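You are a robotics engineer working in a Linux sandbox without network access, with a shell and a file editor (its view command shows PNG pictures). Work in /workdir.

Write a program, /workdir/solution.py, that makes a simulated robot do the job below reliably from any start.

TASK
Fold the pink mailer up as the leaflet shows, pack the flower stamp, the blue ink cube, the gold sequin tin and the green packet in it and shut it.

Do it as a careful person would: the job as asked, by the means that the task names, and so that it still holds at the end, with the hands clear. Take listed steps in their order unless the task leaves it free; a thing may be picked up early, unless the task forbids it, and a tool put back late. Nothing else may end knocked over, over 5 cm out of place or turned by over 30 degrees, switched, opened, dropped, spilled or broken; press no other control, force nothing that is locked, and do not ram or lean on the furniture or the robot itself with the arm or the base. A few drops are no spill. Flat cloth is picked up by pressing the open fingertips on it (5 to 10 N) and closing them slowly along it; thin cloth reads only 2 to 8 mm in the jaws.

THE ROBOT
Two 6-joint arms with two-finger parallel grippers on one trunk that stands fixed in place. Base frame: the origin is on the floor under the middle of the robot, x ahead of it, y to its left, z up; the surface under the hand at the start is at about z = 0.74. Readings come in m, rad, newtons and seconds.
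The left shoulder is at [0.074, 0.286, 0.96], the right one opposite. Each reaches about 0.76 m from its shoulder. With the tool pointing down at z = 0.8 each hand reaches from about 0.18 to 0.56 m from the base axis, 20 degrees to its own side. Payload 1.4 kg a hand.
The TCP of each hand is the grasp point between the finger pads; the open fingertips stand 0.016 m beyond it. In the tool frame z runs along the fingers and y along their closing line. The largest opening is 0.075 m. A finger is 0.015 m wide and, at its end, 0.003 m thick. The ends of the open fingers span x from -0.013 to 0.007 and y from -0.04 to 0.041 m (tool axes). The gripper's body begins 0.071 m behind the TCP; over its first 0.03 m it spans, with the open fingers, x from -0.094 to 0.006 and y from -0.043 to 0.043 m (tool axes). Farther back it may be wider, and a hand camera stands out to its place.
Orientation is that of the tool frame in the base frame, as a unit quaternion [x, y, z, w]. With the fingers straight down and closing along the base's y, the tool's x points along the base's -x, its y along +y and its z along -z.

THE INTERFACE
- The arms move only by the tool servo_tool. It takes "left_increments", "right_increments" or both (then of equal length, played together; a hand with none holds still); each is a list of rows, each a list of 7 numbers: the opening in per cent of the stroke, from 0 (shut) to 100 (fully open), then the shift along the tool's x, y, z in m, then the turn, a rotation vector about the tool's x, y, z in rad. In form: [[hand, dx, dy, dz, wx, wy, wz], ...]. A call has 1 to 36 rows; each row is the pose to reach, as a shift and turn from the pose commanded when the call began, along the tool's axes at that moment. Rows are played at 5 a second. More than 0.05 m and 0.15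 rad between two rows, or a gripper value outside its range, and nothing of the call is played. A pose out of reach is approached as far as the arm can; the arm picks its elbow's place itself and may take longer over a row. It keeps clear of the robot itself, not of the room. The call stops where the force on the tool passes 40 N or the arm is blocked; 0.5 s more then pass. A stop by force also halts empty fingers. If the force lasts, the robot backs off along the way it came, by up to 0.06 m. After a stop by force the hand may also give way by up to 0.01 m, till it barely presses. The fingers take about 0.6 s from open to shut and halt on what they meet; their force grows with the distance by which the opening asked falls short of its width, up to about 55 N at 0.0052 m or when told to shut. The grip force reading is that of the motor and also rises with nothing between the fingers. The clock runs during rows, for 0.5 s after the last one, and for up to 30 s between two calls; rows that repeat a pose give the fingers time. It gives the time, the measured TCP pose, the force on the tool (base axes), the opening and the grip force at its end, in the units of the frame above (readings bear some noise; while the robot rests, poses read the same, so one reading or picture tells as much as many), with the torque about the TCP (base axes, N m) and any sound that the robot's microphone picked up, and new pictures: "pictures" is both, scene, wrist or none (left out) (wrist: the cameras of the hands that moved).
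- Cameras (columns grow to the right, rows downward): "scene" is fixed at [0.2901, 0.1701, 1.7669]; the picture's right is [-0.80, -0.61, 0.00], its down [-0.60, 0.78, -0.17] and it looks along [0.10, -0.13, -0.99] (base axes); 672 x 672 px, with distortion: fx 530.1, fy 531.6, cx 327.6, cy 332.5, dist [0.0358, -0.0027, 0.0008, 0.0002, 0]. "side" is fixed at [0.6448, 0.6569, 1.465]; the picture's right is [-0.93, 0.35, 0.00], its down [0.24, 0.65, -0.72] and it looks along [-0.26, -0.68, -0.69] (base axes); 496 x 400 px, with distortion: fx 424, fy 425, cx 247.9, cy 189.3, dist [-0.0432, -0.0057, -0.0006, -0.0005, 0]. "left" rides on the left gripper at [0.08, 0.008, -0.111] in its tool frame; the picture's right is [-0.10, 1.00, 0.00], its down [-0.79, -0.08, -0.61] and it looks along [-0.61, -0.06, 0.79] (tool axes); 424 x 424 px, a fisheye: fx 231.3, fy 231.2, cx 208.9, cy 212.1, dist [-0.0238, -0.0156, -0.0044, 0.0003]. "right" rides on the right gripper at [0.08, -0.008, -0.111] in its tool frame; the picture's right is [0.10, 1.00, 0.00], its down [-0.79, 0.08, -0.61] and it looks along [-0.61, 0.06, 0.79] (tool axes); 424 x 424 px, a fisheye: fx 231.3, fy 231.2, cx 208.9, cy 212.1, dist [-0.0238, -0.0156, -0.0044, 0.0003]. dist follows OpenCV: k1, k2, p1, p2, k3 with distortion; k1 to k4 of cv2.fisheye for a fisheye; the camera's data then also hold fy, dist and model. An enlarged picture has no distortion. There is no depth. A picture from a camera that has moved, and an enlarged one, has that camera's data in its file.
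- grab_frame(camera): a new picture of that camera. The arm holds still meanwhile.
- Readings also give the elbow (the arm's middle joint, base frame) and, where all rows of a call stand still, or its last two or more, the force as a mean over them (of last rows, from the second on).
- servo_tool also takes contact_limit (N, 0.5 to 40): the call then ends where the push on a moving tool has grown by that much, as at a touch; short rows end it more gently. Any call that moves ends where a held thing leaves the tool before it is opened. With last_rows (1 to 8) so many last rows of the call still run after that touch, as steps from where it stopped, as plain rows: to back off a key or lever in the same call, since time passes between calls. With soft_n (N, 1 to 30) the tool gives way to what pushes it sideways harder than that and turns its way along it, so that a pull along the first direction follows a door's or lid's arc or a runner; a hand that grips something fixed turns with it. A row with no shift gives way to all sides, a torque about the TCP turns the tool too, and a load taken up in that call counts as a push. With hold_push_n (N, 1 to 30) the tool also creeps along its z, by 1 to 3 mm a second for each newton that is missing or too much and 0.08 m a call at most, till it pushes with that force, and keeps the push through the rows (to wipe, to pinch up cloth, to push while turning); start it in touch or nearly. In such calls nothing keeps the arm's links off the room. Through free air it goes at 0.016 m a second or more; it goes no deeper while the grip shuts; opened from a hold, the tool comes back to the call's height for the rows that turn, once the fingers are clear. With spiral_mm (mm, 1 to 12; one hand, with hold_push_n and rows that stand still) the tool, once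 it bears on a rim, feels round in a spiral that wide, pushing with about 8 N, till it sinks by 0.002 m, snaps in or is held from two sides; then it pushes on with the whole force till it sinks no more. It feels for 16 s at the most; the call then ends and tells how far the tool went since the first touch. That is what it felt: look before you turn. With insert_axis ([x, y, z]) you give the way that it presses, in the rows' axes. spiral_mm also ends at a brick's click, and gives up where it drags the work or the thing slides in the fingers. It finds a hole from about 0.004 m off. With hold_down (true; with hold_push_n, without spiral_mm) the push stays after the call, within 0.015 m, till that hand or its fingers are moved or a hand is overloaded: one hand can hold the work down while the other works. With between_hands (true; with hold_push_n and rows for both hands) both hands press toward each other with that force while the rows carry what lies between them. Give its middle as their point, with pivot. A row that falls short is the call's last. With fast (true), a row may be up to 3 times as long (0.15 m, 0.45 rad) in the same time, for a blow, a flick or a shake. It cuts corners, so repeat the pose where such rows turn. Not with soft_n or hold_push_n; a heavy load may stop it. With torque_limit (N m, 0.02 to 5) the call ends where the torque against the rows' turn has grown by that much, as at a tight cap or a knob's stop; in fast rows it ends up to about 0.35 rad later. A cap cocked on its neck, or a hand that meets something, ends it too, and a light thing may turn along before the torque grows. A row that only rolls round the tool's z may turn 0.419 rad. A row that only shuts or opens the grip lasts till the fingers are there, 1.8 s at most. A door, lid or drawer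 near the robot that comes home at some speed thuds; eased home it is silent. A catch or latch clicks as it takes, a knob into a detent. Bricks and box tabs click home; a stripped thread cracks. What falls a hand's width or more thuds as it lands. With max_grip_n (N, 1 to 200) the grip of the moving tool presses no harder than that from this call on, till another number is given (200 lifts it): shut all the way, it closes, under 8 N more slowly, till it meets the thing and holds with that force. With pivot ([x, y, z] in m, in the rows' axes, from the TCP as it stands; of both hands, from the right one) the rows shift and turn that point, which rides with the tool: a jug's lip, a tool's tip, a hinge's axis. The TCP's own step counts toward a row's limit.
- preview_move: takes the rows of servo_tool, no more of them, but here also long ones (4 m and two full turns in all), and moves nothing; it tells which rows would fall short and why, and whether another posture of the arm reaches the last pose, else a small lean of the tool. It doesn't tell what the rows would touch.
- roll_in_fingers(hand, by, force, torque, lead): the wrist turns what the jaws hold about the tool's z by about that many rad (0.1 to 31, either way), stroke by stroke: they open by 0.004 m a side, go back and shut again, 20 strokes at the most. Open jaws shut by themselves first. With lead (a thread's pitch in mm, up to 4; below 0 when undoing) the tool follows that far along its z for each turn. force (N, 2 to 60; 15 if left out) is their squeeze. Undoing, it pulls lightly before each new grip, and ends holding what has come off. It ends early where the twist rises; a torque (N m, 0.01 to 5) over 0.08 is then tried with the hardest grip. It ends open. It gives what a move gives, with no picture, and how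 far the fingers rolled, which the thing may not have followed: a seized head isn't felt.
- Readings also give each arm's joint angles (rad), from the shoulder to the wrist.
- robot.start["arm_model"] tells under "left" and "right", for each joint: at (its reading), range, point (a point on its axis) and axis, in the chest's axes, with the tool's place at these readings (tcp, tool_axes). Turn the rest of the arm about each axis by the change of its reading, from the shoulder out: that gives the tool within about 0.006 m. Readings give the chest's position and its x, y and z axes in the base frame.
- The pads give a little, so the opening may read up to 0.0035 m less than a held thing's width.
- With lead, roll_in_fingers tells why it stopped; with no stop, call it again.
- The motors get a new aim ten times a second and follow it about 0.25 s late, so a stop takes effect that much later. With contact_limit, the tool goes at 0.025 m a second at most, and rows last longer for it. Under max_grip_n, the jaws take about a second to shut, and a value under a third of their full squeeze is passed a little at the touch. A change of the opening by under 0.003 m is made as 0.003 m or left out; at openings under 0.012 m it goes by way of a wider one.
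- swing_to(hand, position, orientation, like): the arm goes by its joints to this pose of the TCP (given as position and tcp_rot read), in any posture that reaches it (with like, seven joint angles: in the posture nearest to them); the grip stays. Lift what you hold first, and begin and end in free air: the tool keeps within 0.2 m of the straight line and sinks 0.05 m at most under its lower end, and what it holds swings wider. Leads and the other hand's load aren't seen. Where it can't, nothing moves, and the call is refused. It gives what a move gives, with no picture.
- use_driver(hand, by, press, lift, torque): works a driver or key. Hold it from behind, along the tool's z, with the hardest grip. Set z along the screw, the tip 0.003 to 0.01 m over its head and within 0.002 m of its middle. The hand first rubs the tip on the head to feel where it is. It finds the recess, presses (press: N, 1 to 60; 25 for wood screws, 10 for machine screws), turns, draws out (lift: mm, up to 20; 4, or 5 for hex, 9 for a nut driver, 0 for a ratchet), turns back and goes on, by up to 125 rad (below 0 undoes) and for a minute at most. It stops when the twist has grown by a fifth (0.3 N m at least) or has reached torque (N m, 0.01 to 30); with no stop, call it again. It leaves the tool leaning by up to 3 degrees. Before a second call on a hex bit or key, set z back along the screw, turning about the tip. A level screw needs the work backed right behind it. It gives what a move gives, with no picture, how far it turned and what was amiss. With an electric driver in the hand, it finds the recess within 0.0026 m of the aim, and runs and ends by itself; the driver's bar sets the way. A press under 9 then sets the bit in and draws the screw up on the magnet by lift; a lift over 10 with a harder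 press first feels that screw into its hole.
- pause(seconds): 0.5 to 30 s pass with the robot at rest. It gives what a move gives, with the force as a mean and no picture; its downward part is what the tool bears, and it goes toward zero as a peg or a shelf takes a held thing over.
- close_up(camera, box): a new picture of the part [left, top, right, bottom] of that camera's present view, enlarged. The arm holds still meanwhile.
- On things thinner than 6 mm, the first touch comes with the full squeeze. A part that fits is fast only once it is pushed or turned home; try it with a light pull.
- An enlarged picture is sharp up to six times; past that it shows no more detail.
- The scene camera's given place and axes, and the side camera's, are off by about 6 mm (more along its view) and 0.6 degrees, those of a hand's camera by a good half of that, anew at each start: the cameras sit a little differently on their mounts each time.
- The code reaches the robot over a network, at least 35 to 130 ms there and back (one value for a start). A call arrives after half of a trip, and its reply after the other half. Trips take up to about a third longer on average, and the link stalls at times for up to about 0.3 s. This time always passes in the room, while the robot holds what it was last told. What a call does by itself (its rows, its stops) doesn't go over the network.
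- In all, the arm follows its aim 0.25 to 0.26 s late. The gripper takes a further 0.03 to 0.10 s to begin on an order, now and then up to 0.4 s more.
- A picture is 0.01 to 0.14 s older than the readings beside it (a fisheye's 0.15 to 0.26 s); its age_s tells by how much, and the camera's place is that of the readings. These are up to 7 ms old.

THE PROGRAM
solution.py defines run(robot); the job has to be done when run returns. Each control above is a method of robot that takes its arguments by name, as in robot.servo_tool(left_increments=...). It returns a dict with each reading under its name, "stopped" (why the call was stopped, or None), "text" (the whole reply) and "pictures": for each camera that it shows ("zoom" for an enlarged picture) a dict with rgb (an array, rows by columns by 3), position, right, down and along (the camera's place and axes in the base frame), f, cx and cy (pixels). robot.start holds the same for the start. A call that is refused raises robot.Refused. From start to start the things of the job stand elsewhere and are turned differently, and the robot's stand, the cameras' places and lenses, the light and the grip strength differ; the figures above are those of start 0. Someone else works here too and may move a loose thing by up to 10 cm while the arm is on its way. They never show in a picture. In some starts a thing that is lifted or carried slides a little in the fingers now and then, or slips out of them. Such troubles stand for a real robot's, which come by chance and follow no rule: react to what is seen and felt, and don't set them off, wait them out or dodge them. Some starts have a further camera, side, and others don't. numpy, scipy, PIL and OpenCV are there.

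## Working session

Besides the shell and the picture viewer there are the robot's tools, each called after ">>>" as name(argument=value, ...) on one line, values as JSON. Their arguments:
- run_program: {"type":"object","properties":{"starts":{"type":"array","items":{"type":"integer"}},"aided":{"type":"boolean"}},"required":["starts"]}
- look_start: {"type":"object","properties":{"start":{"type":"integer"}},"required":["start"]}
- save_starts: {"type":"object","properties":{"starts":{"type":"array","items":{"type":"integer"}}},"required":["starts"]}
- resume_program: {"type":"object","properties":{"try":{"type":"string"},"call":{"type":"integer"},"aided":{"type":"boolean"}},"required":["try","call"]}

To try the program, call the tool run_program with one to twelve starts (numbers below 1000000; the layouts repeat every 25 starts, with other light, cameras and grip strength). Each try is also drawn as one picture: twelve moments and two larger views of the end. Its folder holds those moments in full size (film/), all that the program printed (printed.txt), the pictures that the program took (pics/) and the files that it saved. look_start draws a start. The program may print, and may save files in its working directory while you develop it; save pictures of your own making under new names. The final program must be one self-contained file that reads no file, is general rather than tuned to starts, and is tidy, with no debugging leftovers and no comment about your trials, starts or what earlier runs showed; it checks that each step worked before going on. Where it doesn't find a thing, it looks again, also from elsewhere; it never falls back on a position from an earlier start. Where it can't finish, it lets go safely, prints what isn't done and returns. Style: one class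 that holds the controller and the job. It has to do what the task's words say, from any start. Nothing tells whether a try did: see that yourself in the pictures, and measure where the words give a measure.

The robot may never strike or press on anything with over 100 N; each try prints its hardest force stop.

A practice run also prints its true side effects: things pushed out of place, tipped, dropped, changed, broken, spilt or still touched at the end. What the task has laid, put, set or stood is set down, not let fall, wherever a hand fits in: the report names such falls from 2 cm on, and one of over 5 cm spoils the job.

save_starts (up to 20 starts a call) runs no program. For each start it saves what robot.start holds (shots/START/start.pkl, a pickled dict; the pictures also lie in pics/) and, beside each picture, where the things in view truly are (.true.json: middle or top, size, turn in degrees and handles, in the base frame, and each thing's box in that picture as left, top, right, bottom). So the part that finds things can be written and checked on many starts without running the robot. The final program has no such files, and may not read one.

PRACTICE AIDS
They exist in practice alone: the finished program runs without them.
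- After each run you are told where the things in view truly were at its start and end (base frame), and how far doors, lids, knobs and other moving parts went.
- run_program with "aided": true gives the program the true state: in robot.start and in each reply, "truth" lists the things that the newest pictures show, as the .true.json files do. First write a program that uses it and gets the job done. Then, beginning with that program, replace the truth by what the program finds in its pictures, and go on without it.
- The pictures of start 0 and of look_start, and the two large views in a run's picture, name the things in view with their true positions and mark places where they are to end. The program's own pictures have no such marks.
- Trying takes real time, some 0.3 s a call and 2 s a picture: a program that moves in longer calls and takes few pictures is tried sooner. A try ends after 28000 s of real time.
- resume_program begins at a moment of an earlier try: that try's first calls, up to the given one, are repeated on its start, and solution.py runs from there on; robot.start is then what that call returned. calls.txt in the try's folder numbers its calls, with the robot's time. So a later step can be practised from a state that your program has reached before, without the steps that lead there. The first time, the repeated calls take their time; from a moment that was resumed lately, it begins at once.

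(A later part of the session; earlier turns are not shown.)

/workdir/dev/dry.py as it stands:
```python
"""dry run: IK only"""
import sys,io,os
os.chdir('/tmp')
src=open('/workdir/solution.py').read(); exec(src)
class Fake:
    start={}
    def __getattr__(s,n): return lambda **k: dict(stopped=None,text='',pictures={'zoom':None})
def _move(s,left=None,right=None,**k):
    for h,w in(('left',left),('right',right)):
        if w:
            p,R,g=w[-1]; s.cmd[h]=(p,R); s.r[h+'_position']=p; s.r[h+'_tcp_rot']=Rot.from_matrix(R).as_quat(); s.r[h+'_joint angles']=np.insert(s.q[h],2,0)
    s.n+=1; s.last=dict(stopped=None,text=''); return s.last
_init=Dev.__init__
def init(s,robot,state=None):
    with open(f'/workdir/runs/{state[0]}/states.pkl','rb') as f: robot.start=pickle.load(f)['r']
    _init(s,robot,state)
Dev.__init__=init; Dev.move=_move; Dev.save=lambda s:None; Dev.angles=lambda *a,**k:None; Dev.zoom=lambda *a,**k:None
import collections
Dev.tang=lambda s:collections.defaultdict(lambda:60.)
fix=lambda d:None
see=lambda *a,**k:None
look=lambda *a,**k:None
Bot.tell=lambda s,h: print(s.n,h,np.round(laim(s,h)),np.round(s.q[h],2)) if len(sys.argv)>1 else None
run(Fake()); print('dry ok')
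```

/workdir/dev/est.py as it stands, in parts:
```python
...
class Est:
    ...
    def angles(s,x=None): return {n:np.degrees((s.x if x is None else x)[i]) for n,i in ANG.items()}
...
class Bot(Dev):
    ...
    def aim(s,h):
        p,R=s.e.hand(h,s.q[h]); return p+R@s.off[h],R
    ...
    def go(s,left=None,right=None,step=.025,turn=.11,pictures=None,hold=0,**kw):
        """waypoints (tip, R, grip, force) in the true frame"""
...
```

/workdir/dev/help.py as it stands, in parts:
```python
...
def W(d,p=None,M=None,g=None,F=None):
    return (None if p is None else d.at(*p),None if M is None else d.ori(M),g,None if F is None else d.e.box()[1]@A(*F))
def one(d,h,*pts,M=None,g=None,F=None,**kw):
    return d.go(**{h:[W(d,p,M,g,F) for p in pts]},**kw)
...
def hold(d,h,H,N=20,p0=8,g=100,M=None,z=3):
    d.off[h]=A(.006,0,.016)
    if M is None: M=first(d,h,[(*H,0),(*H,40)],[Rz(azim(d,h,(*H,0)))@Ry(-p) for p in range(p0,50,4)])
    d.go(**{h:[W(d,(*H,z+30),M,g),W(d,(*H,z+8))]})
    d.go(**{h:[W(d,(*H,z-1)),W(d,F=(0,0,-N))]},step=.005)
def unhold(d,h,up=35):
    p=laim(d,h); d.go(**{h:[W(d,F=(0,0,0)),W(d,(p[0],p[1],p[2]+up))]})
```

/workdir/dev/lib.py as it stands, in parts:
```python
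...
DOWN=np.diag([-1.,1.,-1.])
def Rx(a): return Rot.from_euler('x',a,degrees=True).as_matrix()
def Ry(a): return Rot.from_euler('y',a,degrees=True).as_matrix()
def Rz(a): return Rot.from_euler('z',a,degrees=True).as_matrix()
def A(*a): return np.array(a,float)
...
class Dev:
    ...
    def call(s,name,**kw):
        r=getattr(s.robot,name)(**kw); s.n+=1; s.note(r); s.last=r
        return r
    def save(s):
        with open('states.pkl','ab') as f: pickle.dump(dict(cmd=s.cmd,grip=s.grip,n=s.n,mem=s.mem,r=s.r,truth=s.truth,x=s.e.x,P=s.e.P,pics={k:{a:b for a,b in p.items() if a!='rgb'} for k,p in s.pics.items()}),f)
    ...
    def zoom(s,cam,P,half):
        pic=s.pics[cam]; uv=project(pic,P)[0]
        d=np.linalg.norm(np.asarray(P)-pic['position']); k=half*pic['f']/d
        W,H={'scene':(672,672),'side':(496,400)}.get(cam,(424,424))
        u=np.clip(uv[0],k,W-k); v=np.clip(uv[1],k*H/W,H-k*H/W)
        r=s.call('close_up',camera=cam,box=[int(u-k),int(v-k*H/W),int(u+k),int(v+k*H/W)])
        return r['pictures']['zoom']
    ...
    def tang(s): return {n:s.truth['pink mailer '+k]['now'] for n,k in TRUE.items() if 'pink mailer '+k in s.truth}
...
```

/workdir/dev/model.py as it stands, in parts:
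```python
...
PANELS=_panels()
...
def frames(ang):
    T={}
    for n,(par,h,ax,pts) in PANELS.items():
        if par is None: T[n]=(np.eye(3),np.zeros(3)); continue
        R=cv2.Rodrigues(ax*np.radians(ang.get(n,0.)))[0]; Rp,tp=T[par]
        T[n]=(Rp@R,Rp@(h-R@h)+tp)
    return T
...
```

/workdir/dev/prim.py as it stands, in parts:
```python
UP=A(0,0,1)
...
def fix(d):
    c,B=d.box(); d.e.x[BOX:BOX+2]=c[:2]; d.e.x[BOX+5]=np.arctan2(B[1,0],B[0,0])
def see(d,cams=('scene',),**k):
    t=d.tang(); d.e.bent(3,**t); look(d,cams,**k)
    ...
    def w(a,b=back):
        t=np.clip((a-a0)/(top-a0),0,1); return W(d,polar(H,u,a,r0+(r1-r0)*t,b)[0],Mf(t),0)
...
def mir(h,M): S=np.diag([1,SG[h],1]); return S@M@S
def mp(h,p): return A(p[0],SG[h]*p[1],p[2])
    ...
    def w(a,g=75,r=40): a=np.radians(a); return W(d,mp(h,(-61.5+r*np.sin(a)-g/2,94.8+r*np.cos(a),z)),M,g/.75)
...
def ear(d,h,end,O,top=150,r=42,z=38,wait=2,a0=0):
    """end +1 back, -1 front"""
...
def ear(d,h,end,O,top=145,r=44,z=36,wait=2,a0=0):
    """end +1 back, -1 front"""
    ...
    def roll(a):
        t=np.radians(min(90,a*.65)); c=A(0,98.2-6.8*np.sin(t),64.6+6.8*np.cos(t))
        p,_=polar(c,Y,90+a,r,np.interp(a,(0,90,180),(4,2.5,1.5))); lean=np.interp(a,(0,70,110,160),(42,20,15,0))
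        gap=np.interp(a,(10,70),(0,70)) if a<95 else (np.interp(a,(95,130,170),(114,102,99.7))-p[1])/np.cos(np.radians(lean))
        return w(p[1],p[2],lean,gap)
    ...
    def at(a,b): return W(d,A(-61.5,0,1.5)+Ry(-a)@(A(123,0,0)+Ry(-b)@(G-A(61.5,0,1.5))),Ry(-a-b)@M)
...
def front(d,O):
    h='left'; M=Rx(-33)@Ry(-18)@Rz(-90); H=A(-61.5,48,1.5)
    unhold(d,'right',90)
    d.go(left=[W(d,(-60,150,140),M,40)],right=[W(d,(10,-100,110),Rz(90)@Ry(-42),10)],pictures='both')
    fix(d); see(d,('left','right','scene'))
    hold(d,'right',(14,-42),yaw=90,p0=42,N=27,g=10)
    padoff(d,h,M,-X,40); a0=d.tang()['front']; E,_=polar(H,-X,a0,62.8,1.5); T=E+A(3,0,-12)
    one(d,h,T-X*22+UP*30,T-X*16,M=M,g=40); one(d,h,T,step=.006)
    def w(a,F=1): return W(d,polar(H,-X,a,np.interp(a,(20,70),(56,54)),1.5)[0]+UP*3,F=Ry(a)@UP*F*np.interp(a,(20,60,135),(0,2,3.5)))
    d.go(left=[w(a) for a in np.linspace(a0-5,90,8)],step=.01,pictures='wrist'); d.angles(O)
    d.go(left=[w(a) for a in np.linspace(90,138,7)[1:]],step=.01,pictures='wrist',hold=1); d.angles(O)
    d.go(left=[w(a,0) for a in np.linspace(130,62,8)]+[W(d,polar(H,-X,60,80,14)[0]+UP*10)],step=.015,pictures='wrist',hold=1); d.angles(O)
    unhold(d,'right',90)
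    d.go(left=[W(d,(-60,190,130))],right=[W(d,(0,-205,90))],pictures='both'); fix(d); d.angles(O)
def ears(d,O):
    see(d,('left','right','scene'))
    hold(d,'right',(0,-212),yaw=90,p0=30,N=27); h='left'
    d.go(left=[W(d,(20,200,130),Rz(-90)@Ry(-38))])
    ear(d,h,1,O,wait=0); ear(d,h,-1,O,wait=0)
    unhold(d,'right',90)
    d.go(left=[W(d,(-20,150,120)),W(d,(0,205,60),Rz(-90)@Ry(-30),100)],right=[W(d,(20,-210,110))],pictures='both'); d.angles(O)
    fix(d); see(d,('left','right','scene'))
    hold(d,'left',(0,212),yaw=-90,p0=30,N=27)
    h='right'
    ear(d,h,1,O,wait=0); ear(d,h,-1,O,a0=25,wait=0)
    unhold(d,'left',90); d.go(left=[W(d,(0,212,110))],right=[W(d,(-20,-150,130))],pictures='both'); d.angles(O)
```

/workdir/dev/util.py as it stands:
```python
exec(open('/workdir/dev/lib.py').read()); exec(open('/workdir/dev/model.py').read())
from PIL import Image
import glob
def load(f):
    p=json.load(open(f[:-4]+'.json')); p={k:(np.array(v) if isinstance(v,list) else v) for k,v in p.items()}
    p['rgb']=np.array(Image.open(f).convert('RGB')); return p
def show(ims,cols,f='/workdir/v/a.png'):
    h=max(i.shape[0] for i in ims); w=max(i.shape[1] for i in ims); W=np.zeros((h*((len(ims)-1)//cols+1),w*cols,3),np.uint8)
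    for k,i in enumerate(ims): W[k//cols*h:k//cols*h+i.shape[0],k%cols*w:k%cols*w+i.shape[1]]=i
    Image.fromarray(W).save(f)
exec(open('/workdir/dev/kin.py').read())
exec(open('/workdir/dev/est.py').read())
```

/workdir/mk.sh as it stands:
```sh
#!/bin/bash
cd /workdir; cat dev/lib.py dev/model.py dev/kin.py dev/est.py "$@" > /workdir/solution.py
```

```bash
cd /workdir; python3 - <<'EOF'
s=open('dev/prim.py').read()
s=s.replace("    d.go(left=[w(a,0) for a in np.linspace(130,62,8)]","    d.call('pause',seconds=8)\n    d.go(left=[w(a,0) for a in np.linspace(130,62,8)]").replace("ear(d,h,1,O,wait=0); ear(d,h,-1,O,wait=0)","ear(d,h,1,O,wait=6); ear(d,h,-1,O,wait=6)").replace("ear(d,h,1,O,wait=0); ear(d,h,-1,O,a0=25,wait=0)","ear(d,h,1,O,wait=6); ear(d,h,-1,O,a0=25,wait=6)")
s=s.replace("    unhold(d,'left',90); d.go(left=[W(d,(0,212,110))],right=[W(d,(-20,-150,130))],pictures='both'); d.angles(O)","""    M=Rx(20)@Ry(-10)@Rz(90); one(d,h,(-100,-50,95),(-100,-50,50),M=M,g=0); one(d,h,(-63,-50,55),F=(2,0,0),step=.012,pictures='wrist'); d.angles(O); one(d,h,(-90,-50,55),(-90,-70,110),F=(0,0,0),step=.012)
    unhold(d,'left',90); d.go(left=[W(d,(0,212,110))],right=[W(d,(-20,-150,130))],pictures='both'); d.angles(O)""")
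open('dev/prim.py','w').write(s)
EOF
cat > dev/e37.py <<'EOF'
def run(robot):
    d=Bot(robot,('052_start12',60)); O='front back lid wingL outerL outerR'; P0=12; M=Rx(-50)@Ry(-P0); G=A(196,87.4,1.5)+Rx(38)@A(0,28,0)
    def lid(b,F=0):
        wing=np.interp(b,(10,90),(38,2)); T=Ry(-b)@Rx(wing-38)
        return W(d,A(61.5,0,3)+Ry(-b)@(A(0,87.4,0)+Rx(wing-38)@(G-A(61.5,87.4,1.5))),T@M@Ry(np.interp(b,(5,90),(0,P0+52))),None,Ry(-b)@UP*F)
    d.go(left=[lid(142,2)],pictures='both',hold=1); d.angles(O); d.call('pause',seconds=8); d.zoom('side' if 'side' in d.pics else 'scene',d.at(60,0,30),.1); d.angles(O)
    d.go(left=[lid(b) for b in range(130,79,-10)],step=.02,pictures='wrist'); d.angles(O)
    d.go(left=[W(d,g=50)],hold=2,max_grip_n=200)
    p,R=d.aim('left'); d.go(left=[(p-R[:,2]*.05,)],pictures='both'); d.angles(O)
    front(d,O); ears(d,'front back wingL wingR fearL bearL fearR bearR'); d.save()
EOF
./mk.sh dev/help.py dev/prim.py dev/e37.py;  python3 dev/dry.py | tail -8
```

```text
   gave way 7.9
   posture right 0
   posture right 0
   posture left 0
dry ok
```

>>> resume_program(try="052_start12", call=60, aided=true)

```text
start 12: the program ran to its end; ended at 299 s after 66 calls; force stops 0; side effects: none; picture: runs/055_start12/film.png
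truly, at the start (base frame, m): pink mailer middle [0.445, 0.045, 0.741], turned -89.0 degrees; flower stamp middle [0.395, -0.292, 0.757], turned -95.0 degrees; pink mailer inside top [0.449, 0.045, 0.743], turned -89.0 degrees; blue ink cube middle [0.467, -0.305, 0.757], turned -109.0 degrees; gold sequin tin middle [0.54, -0.319, 0.757], turned -101.0 degrees; green packet middle [0.611, -0.332, 0.757], turned -97.0 degrees; pink mailer front wall middle [0.353, 0.043, 0.741], turned to 0.0 degrees (shut 90.0, open 0.0); pink mailer right front ear middle [0.357, -0.08, 0.741], turned to -0.0 degrees (shut 90.0, open 0.0); pink mailer left front ear middle [0.351, 0.165, 0.741], turned to -0.0 degrees (shut 90.0, open 0.0); pink mailer right outer wall middle [0.449, -0.085, 0.741], turned to 0.0 degrees (shut 90.0, open 0.0); pink mailer left outer wall middle [0.442, 0.175, 0.741], turned to 0.0 degrees (shut 90.0, open 0.0); swap goods board middle [0.503, -0.312, 0.744], turned -101.0 degrees; pink mailer right inner wall middle [0.45, -0.154, 0.741], turned to 0.0 degrees (shut 90.0, open 0.0); pink mailer right wall top middle [0.449, -0.12, 0.741], turned to 0.0 degrees (shut 90.0, open 0.0); pink mailer left wall top middle [0.441, 0.21, 0.741], turned to 0.0 degrees (shut 90.0, open 0.0); pink mailer left inner wall middle [0.441, 0.244, 0.741], turned to 0.0 degrees (shut 90.0, open 0.0)
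truly, at the end (base frame, m): pink mailer middle [0.324, 0.208, 0.743], turned -94.0 degrees; flower stamp middle [0.395, -0.292, 0.757], turned -95.0 degrees; pink mailer inside top [0.328, 0.207, 0.744], turned -94.0 degrees; blue ink cube middle [0.467, -0.305, 0.757], turned -109.0 degrees; gold sequin tin middle [0.54, -0.319, 0.757], turned -101.0 degrees; green packet middle [0.611, -0.332, 0.757], turned -97.0 degrees; pink mailer right inner wall middle [0.31, 0.009, 0.742], turned to 1.0 degrees (shut 90.0, open 0.0); pink mailer left front ear middle [0.264, 0.335, 0.77], turned to -1.4 degrees (shut 90.0, open 0.0); pink mailer right wall top middle [0.312, 0.043, 0.742], turned to 1.0 degrees (shut 90.0, open 0.0); pink mailer front wall middle [0.255, 0.213, 0.773], turned to 75.6 degrees (shut 90.0, open 0.0); pink mailer right back ear middle [0.392, 0.08, 0.771], turned to 2.0 degrees (shut 90.0, open 0.0); pink mailer left back ear middle [0.386, 0.294, 0.782], turned to 100.2 degrees (shut 90.0, open 0.0); pink mailer left outer wall middle [0.334, 0.337, 0.741], turned to 0.9 degrees (shut 90.0, open 0.0); pink mailer right outer wall middle [0.315, 0.078, 0.743], turned to -3.1 degrees (shut 90.0, open 0.0); pink mailer left lid wing middle [0.436, 0.302, 0.857], turned to 56.3 degrees (shut 90.0, open 0.0); pink mailer right lid wing middle [0.439, 0.09, 0.852], turned to -1.1 degrees (shut 90.0, open 0.0)
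truly, parts that move: pink mailer front wall turns from 90 (shut) to 0 (open) degrees: 0 at the start, 0 to 135.7 on the way, 75.6 at the end; pink mailer right front ear turns from 90 (shut) to 0 (open) degrees: -0 at the start, -2.6 to 0.9 on the way, -1.1 at the end; pink mailer left front ear turns from 90 (shut) to 0 (open) degrees: -0 at the start, -6.8 to 0.5 on the way, -1.4 at the end; pink mailer right outer wall turns from 90 (shut) to 0 (open) degrees: 0 at the start, -22.1 to 3.3 on the way, -3.1 at the end; pink mailer left outer wall turns from 90 (shut) to 0 (open) degrees: 0 at the start, -0.9 to 2.3 on the way, 0.9 at the end; pink mailer right inner wall turns from 90 (shut) to 0 (open) degrees: 0 at the start, 0 to 12.4 on the way, 1 at the end; pink mailer right wall top turns from 90 (shut) to 0 (open) degrees: 0 at the start, -0.4 to 8.6 on the way, 1 at the end; pink mailer left wall top turns from 90 (shut) to 0 (open) degrees: 0 at the start, 0 to 1 on the way, 0.4 at the end
 err=[ 25.7 -39.8  -1.4] rot=38.7 F=[ 0.8 -0.7 -0.4] gap=25.8
   ang: front=75.6 back=37.5* fearL=-1.4 bearL=100.2 wingL=56.4* fearR=-1.1* bearR=2.0 wingR=-1.1 | [0.324, 0.208, 0.743] -4.0 1
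#115 t=268.0 r tip=[ -10.8 -229.2  107. ] err=[ 66.1 -80.4  -3. ] rot=38.8 F=[-2.6 -0.5 -0.3] gap=44.8
#116 t=269.4 r tip=[  -9.2 -215.8   23.9] err=[ 59.  -77.   -2.1] rot=38.8 F=[0.1 0.7 1.2] gap=44.8
#117 t=271.0 r tip=[   5.4 -199.    24.4] err=[ 52.  -64.3  -1.6] rot=38.7 F=[-0.8 -0.2  0. ] gap=7.6
   ang: front=75.6 back=56.7* fearL=-1.4 bearL=100.2 wingL=56.4* fearR=-1.1* bearR=2.0 wingR=-1.1 | [0.324, 0.208, 0.743] -4.0 1
#118 t=274.8 r tip=[  -0.2 -152.8   24.6] err=[ 20.9 -58.   -1.4] rot=38.4 F=[ 1.   0.4 -0.8] gap=7.6
   ang: front=75.6 back=56.7* fearL=-1.4 bearL=100.2 wingL=56.4* fearR=-1.1* bearR=2.0 wingR=-1.1* | [0.324, 0.208, 0.743] -4.0 1
#119 t=277.0 r tip=[ -36.3 -136.5   24.9] err=[  3.6 -77.7  -1.1] rot=39.1 F=[ 1.1 -0.  -1.1] gap=7.6
   ang: front=75.6 back=56.7* fearL=-1.4 bearL=100.2 wingL=56.4* fearR=-1.1* bearR=2.0 wingR=-1.1* | [0.324, 0.208, 0.743] -4.0 1
#121 t=286.9 r tip=[  -4.1 -164.6   92. ] err=[ 27.4 -62.2  -3. ] rot=38.7 F=[ 0.6 -0.3 -0.3] gap=23.5
   ang: front=75.6 back=56.7* fearL=-1.4 bearL=100.2 wingL=56.4* fearR=-1.1* bearR=2.0 wingR=-1.1 | [0.324, 0.208, 0.743] -4.0 1
#122 t=291.1 r tip=[ -89.1 -168.3   46.9] err=[  10.9 -118.3   -3.1] rot=39.1 F=[-0.4 -0.6  0.1] gap=0.0
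#123 t=292.5 r tip=[ -51.8 -134.5   59. ] err=[ 11.2 -84.5   4. ] rot=39.6 F=[-0.3 -0.4  0.8] gap=0.0
   ang: front=75.6 back=56.7* fearL=-1.4 bearL=100.2 wingL=56.4* fearR=-1.1* bearR=2.0 wingR=-1.1* | [0.324, 0.208, 0.743] -4.0 1
REACH ['right hand out of reach, approached as far as the arm can: row 7 (row 7: joint 6 at its end (1 is at the shoulder); short by 0.012 m and 0.0 rad)']
#124 t=294.5 r tip=[ -74.9 -168.    85.4] err=[ 15.1 -98.  -24.6] rot=39.0 F=[-0.6  0.5 -0.9] gap=0.0
#125 t=298.1 l tip=[ 25.5 199.4 129.4] err=[ 25.5 -12.6  36.4] rot=7.4 F=[ 0.2 -1.1 -1.4] gap=75.0
REACH ['right hand out of reach, approached as far as the arm can: row 1 (row 1: joint 6 at its end (1 is at the shoulder); short by 0.012 m and 0.0 rad)']
#126 t=299.0 l tip=[ 24.8 202.  146.9] err=[ 24.8 -10.   36.9] rot=7.8 F=[ 0.5  0.3 -1.5] gap=75.0
#126 t=299.0 r tip=[ -63.3 -168.7   88.8] err=[-43.3 -18.7 -41.2] rot=38.8 F=[-0.3  0.1  0. ] gap=0.0
   ang: front=75.6 back=56.7* fearL=-1.4 bearL=100.2 wingL=56.3 fearR=-1.1* bearR=2.0 wingR=-1.1 | [0.324, 0.208, 0.743] -4.0 1
```

```bash
cd /workdir; grep -E 'ang|gave' $(ls -d runs/* | tail -1)/printed.txt | head -24| cut -c1-150
```

```text
   gave way 7.9
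   ang: front=32.5* back=41.6* lid=0.3* outerL=-0.9 wingL=4.8 outerR=1.9 | [0.405, 0.117, 0.745] 6.0 2
   ang: front=32.5* back=41.6* lid=0.3* outerL=-0.9 wingL=4.5 outerR=1.8 | [0.405, 0.117, 0.745] 6.0 2
   ang: front=32.5* back=41.6* lid=2.2 outerL=-0.9 wingL=8.7 outerR=2.1 | [0.406, 0.117, 0.746] 6.0 3
   ang: front=32.5* back=41.6* lid=1.1 outerL=0.8* wingL=13.0 outerR=-0.0 | [0.406, 0.117, 0.742] 6.0 0
   ang: front=85.8 back=76.7 lid=1.0 outerL=0.7 wingL=13.0* outerR=0.1 | [0.406, 0.117, 0.741] 6.0 0
   ang: front=135.5 back=76.7 lid=1.0* outerL=0.1 wingL=13.0* outerR=0.0 | [0.406, 0.117, 0.741] 6.0 0
   ang: front=80.0 back=76.7 lid=1.0 outerL=0.1* wingL=13.0* outerR=0.0 | [0.406, 0.118, 0.741] 6.0 0
   ang: front=79.9* back=76.7* lid=1.0* outerL=0.1* wingL=13.0 outerR=0.0 | [0.406, 0.118, 0.741] 6.0 0
   ang: front=79.9* back=76.7* fearL=-1.2* bearL=-1.1 wingL=-5.4 fearR=-1.2 bearR=0.6 wingR=0.6* | [0.408, 0.117, 0.742] 5.0 0
   ang: front=79.9* back=68.9 fearL=-1.1 bearL=88.1 wingL=81.6 fearR=-1.2 bearR=0.6* wingR=0.6* | [0.408, 0.117, 0.746] 5.0 2
   ang: front=79.9* back=54.9 fearL=-1.1* bearL=109.2 wingL=94.5 fearR=-1.2 bearR=0.6* wingR=0.6* | [0.408, 0.118, 0.742] 5.0 0
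   ang: front=79.9* back=72.1 fearL=-1.1 bearL=66.0 wingL=61.5 fearR=-1.2* bearR=0.6* wingR=0.6* | [0.37, 0.115, 0.772] 15.0 1
   ang: front=79.9* back=48.6 fearL=-1.1* bearL=91.9 wingL=32.7 fearR=-1.1 bearR=0.6* wingR=0.6* | [0.317, 0.115, 0.743] 26.0 1
   ang: front=79.9* back=24.1 fearL=-1.1* bearL=167.2 wingL=56.8 fearR=-1.1 bearR=0.6* wingR=0.6* | [0.324, 0.117, 0.742] 24.0 0
   ang: front=79.1 back=35.1 fearL=-1.1* bearL=166.2 wingL=56.7 fearR=-1.1 bearR=0.6* wingR=0.6* | [0.324, 0.117, 0.742] 24.0 0
   ang: front=79.1* back=37.2 fearL=-1.1* bearL=101.9 wingL=56.6 fearR=-1.1 bearR=0.6 wingR=0.6* | [0.324, 0.117, 0.742] 24.0 0
   ang: front=79.1* back=37.5* fearL=-1.1* bearL=100.6 wingL=56.6 fearR=-1.1* bearR=0.6 wingR=0.6* | [0.324, 0.116, 0.742] 25.0 1
   ang: front=79.1* back=37.5* fearL=0.5* bearL=100.4 wingL=56.4 fearR=-1.1* bearR=-9.2 wingR=-6.9 | [0.295, 0.087, 0.742] 34.0 0
   ang: front=79.1* back=37.5* fearL=-0.8 bearL=100.4* wingL=56.4* fearR=-1.1 bearR=5.5 wingR=-1.4 | [0.339, 0.169, 0.742] -1.0 0
   ang: front=75.6 back=37.5* fearL=-1.4 bearL=100.4* wingL=56.4* fearR=-1.1 bearR=2.1 wingR=-1.1 | [0.324, 0.207, 0.743] -4.0 1
   ang: front=75.6 back=37.5* fearL=-1.4 bearL=100.2 wingL=56.4* fearR=-1.1* bearR=2.0 wingR=-1.1 | [0.324, 0.208, 0.743] -4.0 1
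   ang: front=75.6 back=56.7* fearL=-1.4 bearL=100.2 wingL=56.4* fearR=-1.1* bearR=2.0 wingR=-1.1 | [0.324, 0.208, 0.743] -4.0 1
   ang: front=75.6 back=56.7* fearL=-1.4 bearL=100.2 wingL=56.4* fearR=-1.1* bearR=2.0 wingR=-1.1* | [0.324, 0.208, 0.743] -4.0 1
```

```bash
cd /workdir; cat >> dev/prim.py <<'EOF'
def ear(d,h,end,O,wait=5,r=42,u=28):
    d.off[h]=A(0,0,.016); wall=d.tang()['back' if end>0 else 'front']
    def w(a,out=0,up=0,F=0):
        th=wall-np.interp(a,(90,150),(0,12)); E=A(end*np.cos(np.radians(th)),0,np.sin(np.radians(th))); V=A(-end*E[2],0,end*E[0])
        c,s=np.cos(np.radians(a)),np.sin(np.radians(a)); n=Y*s-V*c
        p=A(end*61.5,94.8+out,1.5+up)+E*u+r*(Y*c+V*s)+n*6
        M=Rx(-np.interp(a,(45,90,130),(42,25,8)))@Ry(-np.interp(a,(30,90),(15,40))) if end>0 else Rx(-12)@Ry(-15)
        return W(d,mp(h,p),mir(h,M),0,mp(h,-n*F))
    a0=-30 if end>0 else -50
    d.go(**{h:[w(a0,70 if end>0 else 20,75),w(a0,45 if end>0 else 10,10),w(a0)]})
    d.go(**{h:[w(a,F=1) for a in np.linspace(a0,90,9)[1:]]},step=.015,pictures='wrist'); d.angles(O)
    d.go(**{h:[w(a,F=1.3) for a in np.linspace(90,148,6)[1:]]},step=.015,pictures='wrist',hold=1); d.angles(O)
    d.call('pause',seconds=wait)
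    d.go(**{h:[w(a) for a in np.linspace(148,70,6)[1:]]+[w(70,15,10),w(70,25,75)]},pictures='both'); d.angles(O)
def ears(d,O):
    see(d,('left','right','scene'))
    hold(d,'right',(0,-212),yaw=90,p0=30,N=27); h='left'
    ear(d,h,1,O); ear(d,h,-1,O)
    unhold(d,'right',90)
    d.go(left=[W(d,(-20,170,120)),W(d,(0,205,60),Rz(-90)@Ry(-30),100)],right=[W(d,(20,-230,110))],pictures='both'); d.angles(O)
    fix(d); see(d,('left','right','scene'))
    hold(d,'left',(0,212),yaw=-90,p0=30,N=27)
    h='right'
    ear(d,h,1,O); ear(d,h,-1,O)
    one(d,h,(-110,-60,100),(-110,-50,50),g=0); one(d,h,(-68,-50,52),F=(2,0,0),step=.012,pictures='wrist'); d.angles(O); one(d,h,(-100,-50,52),(-100,-70,110),F=(0,0,0),step=.012)
    unhold(d,'left',90); d.go(left=[W(d,(0,212,110))],right=[W(d,(-40,-150,130))],pictures='both'); d.angles(O)
EOF
grep -n -B3 'look' runs/055_start12/printed.txt | head -12 | cut -c1-100; cat > dev/e38.py <<'EOF'
def run(robot):
    d=Bot(robot,('055_start12',79)); d.angles()
    ears(d,'front back wingL wingR fearL bearL fearR bearR'); d.save()
EOF
./mk.sh dev/help.py dev/prim.py dev/e38.py;  python3 dev/dry.py | tail -8
```

```text
10-#67 t=150.5 r tip=[  -3.5 -210.2   90.2] err=[-3.4  1.8 -2.8] rot=0.2 F=[-0.1 -0.5  0.2] gap=75.0
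11-#68 t=152.8 l tip=[-62.3 150.  135.2] err=[-2.3  0.  -4.8] rot=0.2 F=[ 0.7 -1.2 -0.1] gap=29.7
12-#68 t=152.8 r tip=[  7.3 -97.6 106.3] err=[-2.7  2.4 -3.7] rot=0.4 F=[-1.2 -0.1  0.4] gap=7.6
13:   look [(416, 299), (385, 307), (433, 271)] [0.4064 0.1172 0.74  ] 5.17
--
27-#79 t=180.5 l tip=[-60.6 190.9 126.6] err=[-0.6  0.9 -3.4] rot=0.5 F=[-0.9 -0.7 -0.1] gap=29.7
28-#79 t=180.5 r tip=[   0.4 -205.    89.2] err=[ 0.4  0.  -0.8] rot=0.4 F=[ 2.3 -0.1 -0.4] gap=7.6
29-   ang: front=79.9* back=76.7* lid=1.0* outerL=0.1* wingL=13.0 outerR=0.0 | [0.406, 0.118, 0.741]
30:   look [(546, 367), (422, 289), (412, 316)] [0.4069 0.1176 0.74  ] 5.14
--
57-#99 t=235.8 l tip=[ -0.5 204.   56.9] err=[-0.5 -1.  -3.1] rot=0.5 F=[-0.9 -0.9  0.8] gap=75.0
58-#99 t=235.8 r tip=[  20.  -206.4  107.6] err=[-0.   3.6 -2.4] rot=0.2 F=[-1.3 -0.7 -0.5] gap=75.0
   posture right 0
   posture left 0
dry ok
```

>>> resume_program(try="055_start12", call=79, aided=true)

```text
start 12: the program ran to its end; ended at 271 s after 34 calls; force stops 0; side effects: none; picture: runs/056_start12/film.png
truly, at the start (base frame, m): pink mailer middle [0.445, 0.045, 0.741], turned -89.0 degrees; flower stamp middle [0.395, -0.292, 0.757], turned -95.0 degrees; pink mailer inside top [0.449, 0.045, 0.743], turned -89.0 degrees; blue ink cube middle [0.467, -0.305, 0.757], turned -109.0 degrees; gold sequin tin middle [0.54, -0.319, 0.757], turned -101.0 degrees; green packet middle [0.611, -0.332, 0.757], turned -97.0 degrees; pink mailer front wall middle [0.353, 0.043, 0.741], turned to 0.0 degrees (shut 90.0, open 0.0); pink mailer right front ear middle [0.357, -0.08, 0.741], turned to -0.0 degrees (shut 90.0, open 0.0); pink mailer left front ear middle [0.351, 0.165, 0.741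], turned to -0.0 degrees (shut 90.0, open 0.0); pink mailer right outer wall middle [0.449, -0.085, 0.741], turned to 0.0 degrees (shut 90.0, open 0.0); pink mailer left outer wall middle [0.442, 0.175, 0.741], turned to 0.0 degrees (shut 90.0, open 0.0); swap goods board middle [0.503, -0.312, 0.744], turned -101.0 degrees; pink mailer right inner wall middle [0.45, -0.154, 0.741], turned to 0.0 degrees (shut 90.0, open 0.0); pink mailer right wall top middle [0.449, -0.12, 0.741], turned to 0.0 degrees (shut 90.0, open 0.0); pink mailer left wall top middle [0.441, 0.21, 0.741], turned to 0.0 degrees (shut 90.0, open 0.0); pink mailer left inner wall middle [0.441, 0.244, 0.741], turned to 0.0 degrees (shut 90.0, open 0.0)
truly, at the end (base frame, m): pink mailer middle [0.413, 0.119, 0.742], turned -83.0 degrees; flower stamp middle [0.395, -0.292, 0.757], turned -95.0 degrees; pink mailer inside top [0.417, 0.12, 0.743], turned -83.0 degrees; blue ink cube middle [0.467, -0.305, 0.757], turned -109.0 degrees; gold sequin tin middle [0.54, -0.319, 0.757], turned -101.0 degrees; green packet middle [0.611, -0.332, 0.757], turned -97.0 degrees; pink mailer right front ear middle [0.385, 0.023, 0.776], turned to 96.1 degrees (shut 90.0, open 0.0); pink mailer left inner wall middle [0.391, 0.317, 0.741], turned to 0.3 degrees (shut 90.0, open 0.0); pink mailer left wall top middle [0.395, 0.283, 0.742], turned to -0.3 degrees (shut 90.0, open 0.0); pink mailer right wall top middle [0.432, -0.045, 0.742], turned to -0.2 degrees (shut 90.0, open 0.0); pink mailer left outer wall middle [0.399, 0.248, 0.742], turned to -0.0 degrees (shut 90.0, open 0.0); pink mailer right outer wall middle [0.428, -0.01, 0.742], turned to 0.3 degrees (shut 90.0, open 0.0); pink mailer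 left front ear middle [0.363, 0.209, 0.776], turned to 89.4 degrees (shut 90.0, open 0.0); pink mailer right back ear middle [0.477, 0.03, 0.781], turned to 87.8 degrees (shut 90.0, open 0.0); pink mailer right inner wall middle [0.436, -0.079, 0.742], turned to 0.3 degrees (shut 90.0, open 0.0); pink mailer left back ear middle [0.455, 0.22, 0.781], turned to 88.2 degrees (shut 90.0, open 0.0)
truly, parts that move: pink mailer front wall turns from 90 (shut) to 0 (open) degrees: 0 at the start, 0 to 135.7 on the way, 80.4 at the end; pink mailer right front ear turns from 90 (shut) to 0 (open) degrees: -0 at the start, -4.5 to 164 on the way, 96.1 at the end; pink mailer left front ear turns from 90 (shut) to 0 (open) degrees: -0 at the start, -2.6 to 153.1 on the way, 89.4 at the end; pink mailer right outer wall turns from 90 (shut) to 0 (open) degrees: 0 at the start, 0 to 3.3 on the way, 0.3 at the end; pink mailer left outer wall turns from 90 (shut) to 0 (open) degrees: 0 at the start, -2.1 to 2.7 on the way, -0 at the end; pink mailer right inner wall turns from 90 (shut) to 0 (open) degrees: 0 at the start, 0 to 0.3 on the way, 0.3 at the end; pink mailer right wall top turns from 90 (shut) to 0 (open) degrees: 0 at the start, -0.3 to 0.1 on the way, -0.2 at the end; pink mailer left wall top turns from 90 (shut) to 0 (open) degrees: 0 at the start, -0.4 to 0.9 on the way, -0.3 at the end
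0.2 F=[ 2.4  2.4 21.3] gap=74.8
#98 t=227.9 l tip=[ -5.7 213.4   0.3] err=[-5.7  1.4 -2.7] rot=0.1 F=[ 3.5  2.1 24. ] gap=74.8
#99 t=232.5 r tip=[  96.1 -127.7   13.8] err=[-0.6  0.5 -2.8] rot=0.4 F=[-0.7 -1.   1.1] gap=0.0
#100 t=235.5 r tip=[  34.3 -100.4   41.2] err=[-0.   0.4 -2.9] rot=0.2 F=[ 0.5 -0.3 -0.9] gap=0.0
   ang: front=68.1* back=76.0 fearL=89.5* bearL=88.3* wingL=69.5* fearR=-1.1 bearR=82.3 wingR=0.5 | [0.408, 0.119, 0.744] 5.0 1
#101 t=237.3 r tip=[ 57.  -62.5  38.8] err=[ 1.6 -0.1 -1.4] rot=0.3 F=[-1.7 -2.5  0.8] gap=0.0
   ang: front=68.1* back=59.7 fearL=89.4 bearL=88.3* wingL=69.5* fearR=-1.1* bearR=150.2 wingR=0.5 | [0.408, 0.118, 0.741] 5.0 0
#103 t=245.8 r tip=[  39.5 -138.9  114.4] err=[ 1.   0.9 -2.8] rot=0.6 F=[ 0.4  0.7 -1.3] gap=0.0
   ang: front=68.1* back=59.7* fearL=89.4 bearL=88.3 wingL=69.5* fearR=-1.1* bearR=87.9 wingR=0.5 | [0.408, 0.118, 0.741] 5.0 0
#104 t=248.4 r tip=[-121.3 -127.9    9.2] err=[-15.9 -10.7  -4.9] rot=4.3 F=[-5.7 -5.2  6.9] gap=0.0
#105 t=250.6 r tip=[ -33.5 -101.6   42.2] err=[-0.6 -0.8 -0.9] rot=0.3 F=[-1.7 -3.  -0. ] gap=0.0
   ang: front=89.5 back=59.7* fearL=89.4 bearL=88.3* wingL=69.5* fearR=73.4 bearR=87.8 wingR=0.5* | [0.417, 0.119, 0.746] 7.0 3
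#106 t=252.4 r tip=[-55.8 -65.8  37.8] err=[-1.6 -3.4 -2.1] rot=1.0 F=[ 0.1 -0.4  0.9] gap=0.0
   ang: front=61.7 back=59.7* fearL=89.4 bearL=88.2 wingL=69.5* fearR=163.1 bearR=87.8 wingR=0.5* | [0.413, 0.119, 0.742] 6.0 0
#108 t=260.6 r tip=[ -37.3 -138.2  114.1] err=[-0.1  1.6 -2.3] rot=0.1 F=[1.3 0.6 0. ] gap=0.0
   ang: front=61.7* back=59.7* fearL=89.4 bearL=88.2 wingL=69.5* fearR=96.1 bearR=87.8 wingR=0.5* | [0.413, 0.119, 0.742] 6.0 0
#109 t=262.8 r tip=[-109.3  -49.    48.9] err=[ 0.7  1.  -1.1] rot=0.4 F=[1.  0.4 0.6] gap=0.0
#110 t=264.2 r tip=[-62.  -47.7  54. ] err=[6.  2.3 2. ] rot=0.8 F=[-2.6  0.6  4.7] gap=0.0
   ang: front=92.2 back=59.7* fearL=89.4 bearL=88.2 wingL=69.5* fearR=96.1 bearR=87.8 wingR=0.5* | [0.413, 0.119, 0.741] 7.0 0
#111 t=266.6 r tip=[-98.4 -70.8 106.4] err=[ 1.6 -0.8 -3.6] rot=0.2 F=[-0.6 -1.3 -1.1] gap=0.0
#112 t=269.1 l tip=[ -2.6 211.1  91.3] err=[-2.6 -0.9 -1.7] rot=0.3 F=[ 0.3  0.9 -1.3] gap=75.0
#113 t=270.7 l tip=[ -2.1 211.6 108.9] err=[-2.1 -0.4 -1.1] rot=0.3 F=[ 0.5 -1.1 -0.6] gap=75.0
#113 t=270.7 r tip=[ -40.4 -149.7  126. ] err=[-0.4  0.3 -4. ] rot=0.5 F=[-1.2 -0.9 -0.1] gap=0.0
   ang: front=80.4* back=59.7* fearL=89.4 bearL=88.2 wingL=69.4* fearR=96.1 bearR=87.8 wingR=0.5* | [0.413, 0.119, 0.742] 7.0 0
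```

```bash
cd /workdir; grep -E 'ang|gave|STOP' $(ls -d runs/* | tail -1)/printed.txt | head -10| cut -c1-150
```

```text
   ang: front=79.9* back=76.7* lid=1.0* fearL=-1.2* bearL=-1.1* wingL=13.0* fearR=-1.2* bearR=0.6* wingR=0.6* | [0.406, 0.118, 0.741] 6.0 0
   ang: front=79.9* back=76.7* fearL=-1.2 bearL=80.8 wingL=48.9 fearR=-1.2 bearR=0.6 wingR=0.6* | [0.406, 0.118, 0.745] 6.0 2
   ang: front=79.9* back=66.4 fearL=-1.2* bearL=151.2 wingL=120.6 fearR=-1.2 bearR=1.5 wingR=0.6* | [0.406, 0.118, 0.745] 6.0 2
   ang: front=79.9* back=66.3* fearL=-1.2 bearL=88.3 wingL=69.6 fearR=-1.2 bearR=1.4 wingR=0.6* | [0.406, 0.118, 0.742] 6.0 0
   ang: front=91.2 back=66.3* fearL=77.4 bearL=88.3 wingL=69.6* fearR=-1.2 bearR=1.4* wingR=0.6* | [0.408, 0.118, 0.744] 5.0 1
   ang: front=68.2 back=66.3* fearL=153.1 bearL=88.3 wingL=69.6* fearR=-1.2 bearR=1.4 wingR=0.6* | [0.408, 0.118, 0.742] 5.0 0
   ang: front=68.1* back=66.3* fearL=89.5 bearL=88.3 wingL=69.5 fearR=-1.2 bearR=1.4 wingR=0.6* | [0.408, 0.118, 0.742] 5.0 0
   ang: front=68.1* back=66.3* fearL=89.5 bearL=88.3 wingL=69.5 fearR=-1.2* bearR=1.4 wingR=0.6 | [0.408, 0.119, 0.742] 5.0 0
   ang: front=68.1* back=76.0 fearL=89.5* bearL=88.3* wingL=69.5* fearR=-1.1 bearR=82.3 wingR=0.5 | [0.408, 0.119, 0.744] 5.0 1
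   ang: front=68.1* back=59.7 fearL=89.4 bearL=88.3* wingL=69.5* fearR=-1.1* bearR=150.2 wingR=0.5 | [0.408, 0.118, 0.741] 5.0 0
```

```bash
cd /workdir; cat > dev/geo.py <<'EOF'
exec(open('/workdir/dev/util.py').read())
X,Y,UP=np.eye(3)
def cloud(gap=0):
    P=[];L=[]
    for s in np.r_[np.arange(0,54,3.),np.arange(54,88,5.)]:
        x0=np.interp(s,(0,12,29,54,87),(-4.9,-16,-26.6,-92,-92)); t=np.interp(s,(0,27,46,87),(2.9,7.7,15.6,20))
        for x in np.linspace(x0,6,max(2,int((6-x0)/4))):
            for y in(0,t/2,t):
                for sg in(1,-1): P.append((x,sg*(gap/2+y),-s)); L.append(('tip' if s<30 else 'fin')+('+' if sg>0 else '-'))
    for s in np.arange(87,200,8.):
        for k in((1,.8,.6,.4,.2) if s==87 else (1,)):
            for a in np.linspace(0,6.28,50): P.append((-44+50*k*np.cos(a),43*k*np.sin(a),-s)); L.append('body')
    for x in np.arange(6,100,6.):
        for y in(-21,-10,0,10,21):
            for s in(112,127,142): P.append((x,y,-s)); L.append('cam')
    return np.array(P),np.array(L)
def pdist(P,n,T):
    R,t=T[n]; Q=(P-t*1000)@R; poly=PANELS[n][3][:,:2]*1000; a=poly; b=np.roll(poly,-1,0); d=b-a
    u=np.clip(((Q[:,None,:2]-a)*d).sum(2)/(d*d).sum(1),0,1); e=np.linalg.norm(Q[:,None,:2]-a-u[...,None]*d,axis=2).min(1)
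    c=((a[:,1]>Q[:,1:2])!=(b[:,1]>Q[:,1:2]))&(Q[:,:1]<d[:,0]*(Q[:,1:2]-a[:,1])/(d[:,1]+1e-12)+a[:,0]); e[c.sum(1)%2==1]=0
    return np.hypot(e,Q[:,2]-1.5)-1.5
def clear(p,M,gap,ang,lim=15,skip=()):
    P,L=cloud(gap); P=P@(M@DOWN).T+p; T=frames(ang); out=[]
    for n in PANELS:
        if n in skip: continue
        d=pdist(P,n,T); k=d.argmin()
        if d[k]<lim: out.append(f'{n}:{d[k]:.0f}({L[k]})')
    k=P[:,2].argmin()
    if P[k,2]<lim: out.append(f'table:{P[k,2]:.0f}({L[k]})')
    return ' '.join(out)
def view(items,ang,f='/workdir/v/a.png',views=((0,2),(1,2),(0,1)),k=1.5):
    T=frames(ang); ims=[]
    for i,j in views:
        im=np.full((520,520,3),255,np.uint8); o=A(260,420 if j==2 else 260)
        px=lambda Q:np.round(o+Q[:,[i,j]]*A(k,-k)).astype(np.int32)
        for p,M,gap in items:
            P,L=cloud(gap); P=P@(M@DOWN).T+p
            for q,l in zip(px(P),L): cv2.circle(im,tuple(map(int,q)),1,{'b':(150,150,150),'c':(0,150,0)}.get(l[0],(0,0,200) if l[-1]=='+' else (0,160,200)),-1)
        for n,pp in PANELS.items():
            R,t=T[n]; cv2.polylines(im,[px((pp[3]@R.T+t)*1000)],True,(220,0,100),1,cv2.LINE_AA)
        ims.append(im)
    show(ims,3,f)
EOF
cat > /tmp/g1.py <<'EOF'
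exec(open('/workdir/dev/geo.py').read())
def w(a,wall,r=44,u=30):
    th=wall-np.interp(a,(90,150),(0,12)); E=A(np.cos(np.radians(th)),0,np.sin(np.radians(th))); V=A(-E[2],0,E[0])
    c,s=np.cos(np.radians(a)),np.sin(np.radians(a)); n=Y*s-V*c
    p=A(61.5,94.8,1.5)+E*u+r*(Y*c+V*s)+n*6
    return p,Rx(-np.interp(a,(60,100,135),(50,25,8)))@Ry(-np.interp(a,(0,60),(15,45))),th
for wall,wing in((78,20),(60,0)):
  for a in(-30,-10,10,30,45,60,75,90,105,120,135,150):
    p,M,th=w(a,wall); print(a,np.round(p),clear(p,M,0,dict(back=th,front=80,wingL=wing,bearL=max(a,0)),20))
EOF
python3 /tmp/g1.py
```

```text
-30 [ 94. 130.  25.] bearL:8(fin-)
-10 [ 81. 137.  28.] bearL:-1(tip+)
10 [ 66. 139.  31.] bearL:-1(tip+)
30 [ 51. 136.  34.] bearL:-1(tip+)
45 [ 41. 130.  36.] bearL:-1(tip-)
60 [ 33. 122.  38.] fearL:19(cam) bearL:-1(tip-)
75 [ 28. 112.  39.] bearL:-1(tip-)
90 [ 25. 101.  40.] bearL:-0(tip-) wingL:18(fin-)
105 [27. 89. 42.] bearL:1(tip-)
120 [32. 78. 43.] front:20(cam) bearL:2(tip-)
135 [39. 68. 42.] front:14(cam) fearL:16(cam) bearL:1(tip-)
150 [49. 60. 40.] front:6(cam) fearL:12(cam) bearL:2(tip-)
-30 [100. 130.  14.] bearL:-0(fin-) table:11(tip+)
-10 [ 88. 137.  21.] bearL:-1(tip-) table:17(tip+)
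10 [ 75. 139.  28.] bearL:-1(tip+)
30 [ 62. 136.  36.] bearL:-1(tip+)
45 [ 53. 130.  41.] bearL:-1(tip-)
60 [ 46. 122.  45.] fearL:13(cam) bearL:-1(tip-)
75 [ 41. 112.  48.] fearL:17(cam) bearL:-1(tip-)
90 [ 38. 101.  49.] fearL:17(cam) bearL:-0(tip-)
105 [41. 89. 51.] fearL:17(cam) bearL:1(tip-)
120 [46. 78. 50.] front:15(cam) fearL:15(cam) bearL:2(tip-)
135 [53. 68. 47.] front:9(cam) fearL:10(cam) bearL:3(tip-)
150 [61. 60. 42.] front:-1(cam) fearL:10(cam) bearL:3(tip-)
```

```bash
cd /workdir; cat > /tmp/g1.py <<'EOF'
exec(open('/workdir/dev/geo.py').read())
def w(a,wall,r=44,u=30):
    th=wall-np.interp(a,(90,150),(0,12)); E=A(-np.cos(np.radians(th)),0,np.sin(np.radians(th))); V=A(E[2],0,-E[0])
    c,s=np.cos(np.radians(a)),np.sin(np.radians(a)); n=Y*s-V*c
    p=A(-61.5,94.8,1.5)+E*u+r*(Y*c+V*s)+n*6; p[2]=max(p[2],34)
    return p,Rx(-12)@Ry(-np.interp(a,(60,120),(25,12))),th
for wall in(80,66):
  for a in(-50,-30,-10,10,30,60,90,120,135,150):
    p,M,th=w(a,wall); print(a,np.round(p),clear(p,M,0,dict(front=th,back=66,wingL=20,bearL=88,fearL=max(a,0)),20))
print('holder')
for th,gap,p_ in((60,40,27),(60,3,27),(90,3,42)):
    E=A(np.cos(np.radians(th)),0,np.sin(np.radians(th))); V=A(-E[2],0,E[0]); p=A(61.5,-94.8,1.5)+22*E+33*V
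    for fr in(66,80): print(th,np.round(p),clear(p,Ry(-p_),gap,dict(front=fr,back=th,bearL=88,fearL=88,bearR=88,fearR=90),20))
EOF
python3 /tmp/g1.py
```

```text
-50 [-104.  118.   34.] fearL:20(tip+)
-30 [-93. 130.  34.] fearL:10(tip-)
-10 [-80. 137.  34.] fearL:-1(tip-)
10 [-65. 139.  34.] fearL:-1(tip+)
30 [-50. 136.  34.] fearL:-1(tip-)
60 [-32. 122.  37.] fearL:-1(tip-)
90 [-23. 101.  39.] fearL:1(tip-)
120 [-30.  78.  42.] fearL:-1(tip-)
135 [-38.  68.  41.] fearL:-1(tip-)
150 [-48.  60.  40.] front:20(tip+) fearL:-1(tip-)
-50 [-108.  118.   34.] fearL:11(tip-)
-30 [-99. 130.  34.] fearL:2(tip-)
-10 [-86. 137.  34.] fearL:-1(tip+)
10 [-72. 139.  34.] fearL:-1(tip+)
30 [-58. 136.  36.] fearL:-1(tip+)
60 [-42. 122.  43.] fearL:-1(tip-)
90 [-34. 101.  47.] fearL:1(tip-)
120 [-41.  78.  48.] fearL:-1(tip-)
135 [-48.  68.  46.] fearL:-1(tip-)
150 [-57.  60.  42.] front:20(tip+) fearL:-1(tip-)
holder
60 [ 44. -95.  37.] bearR:17(tip-)
60 [ 44. -95.  37.] bearR:17(tip-)
60 [ 44. -95.  37.] bearR:-1(tip-)
60 [ 44. -95.  37.] bearR:-1(tip-)
90 [ 28. -95.  24.] base:16(tip+) front:7(cam) lid:-1(fin+) fearR:6(fin+) bearR:-1(tip-) outerR:16(tip-) wingR:-1(fin+) table:19(tip+)
90 [ 28. -95.  24.] base:16(tip+) front:13(cam) lid:-1(fin+) fearR:2(fin+) bearR:-1(tip-) outerR:16(tip-) wingR:-1(fin+) table:19(tip+)
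```

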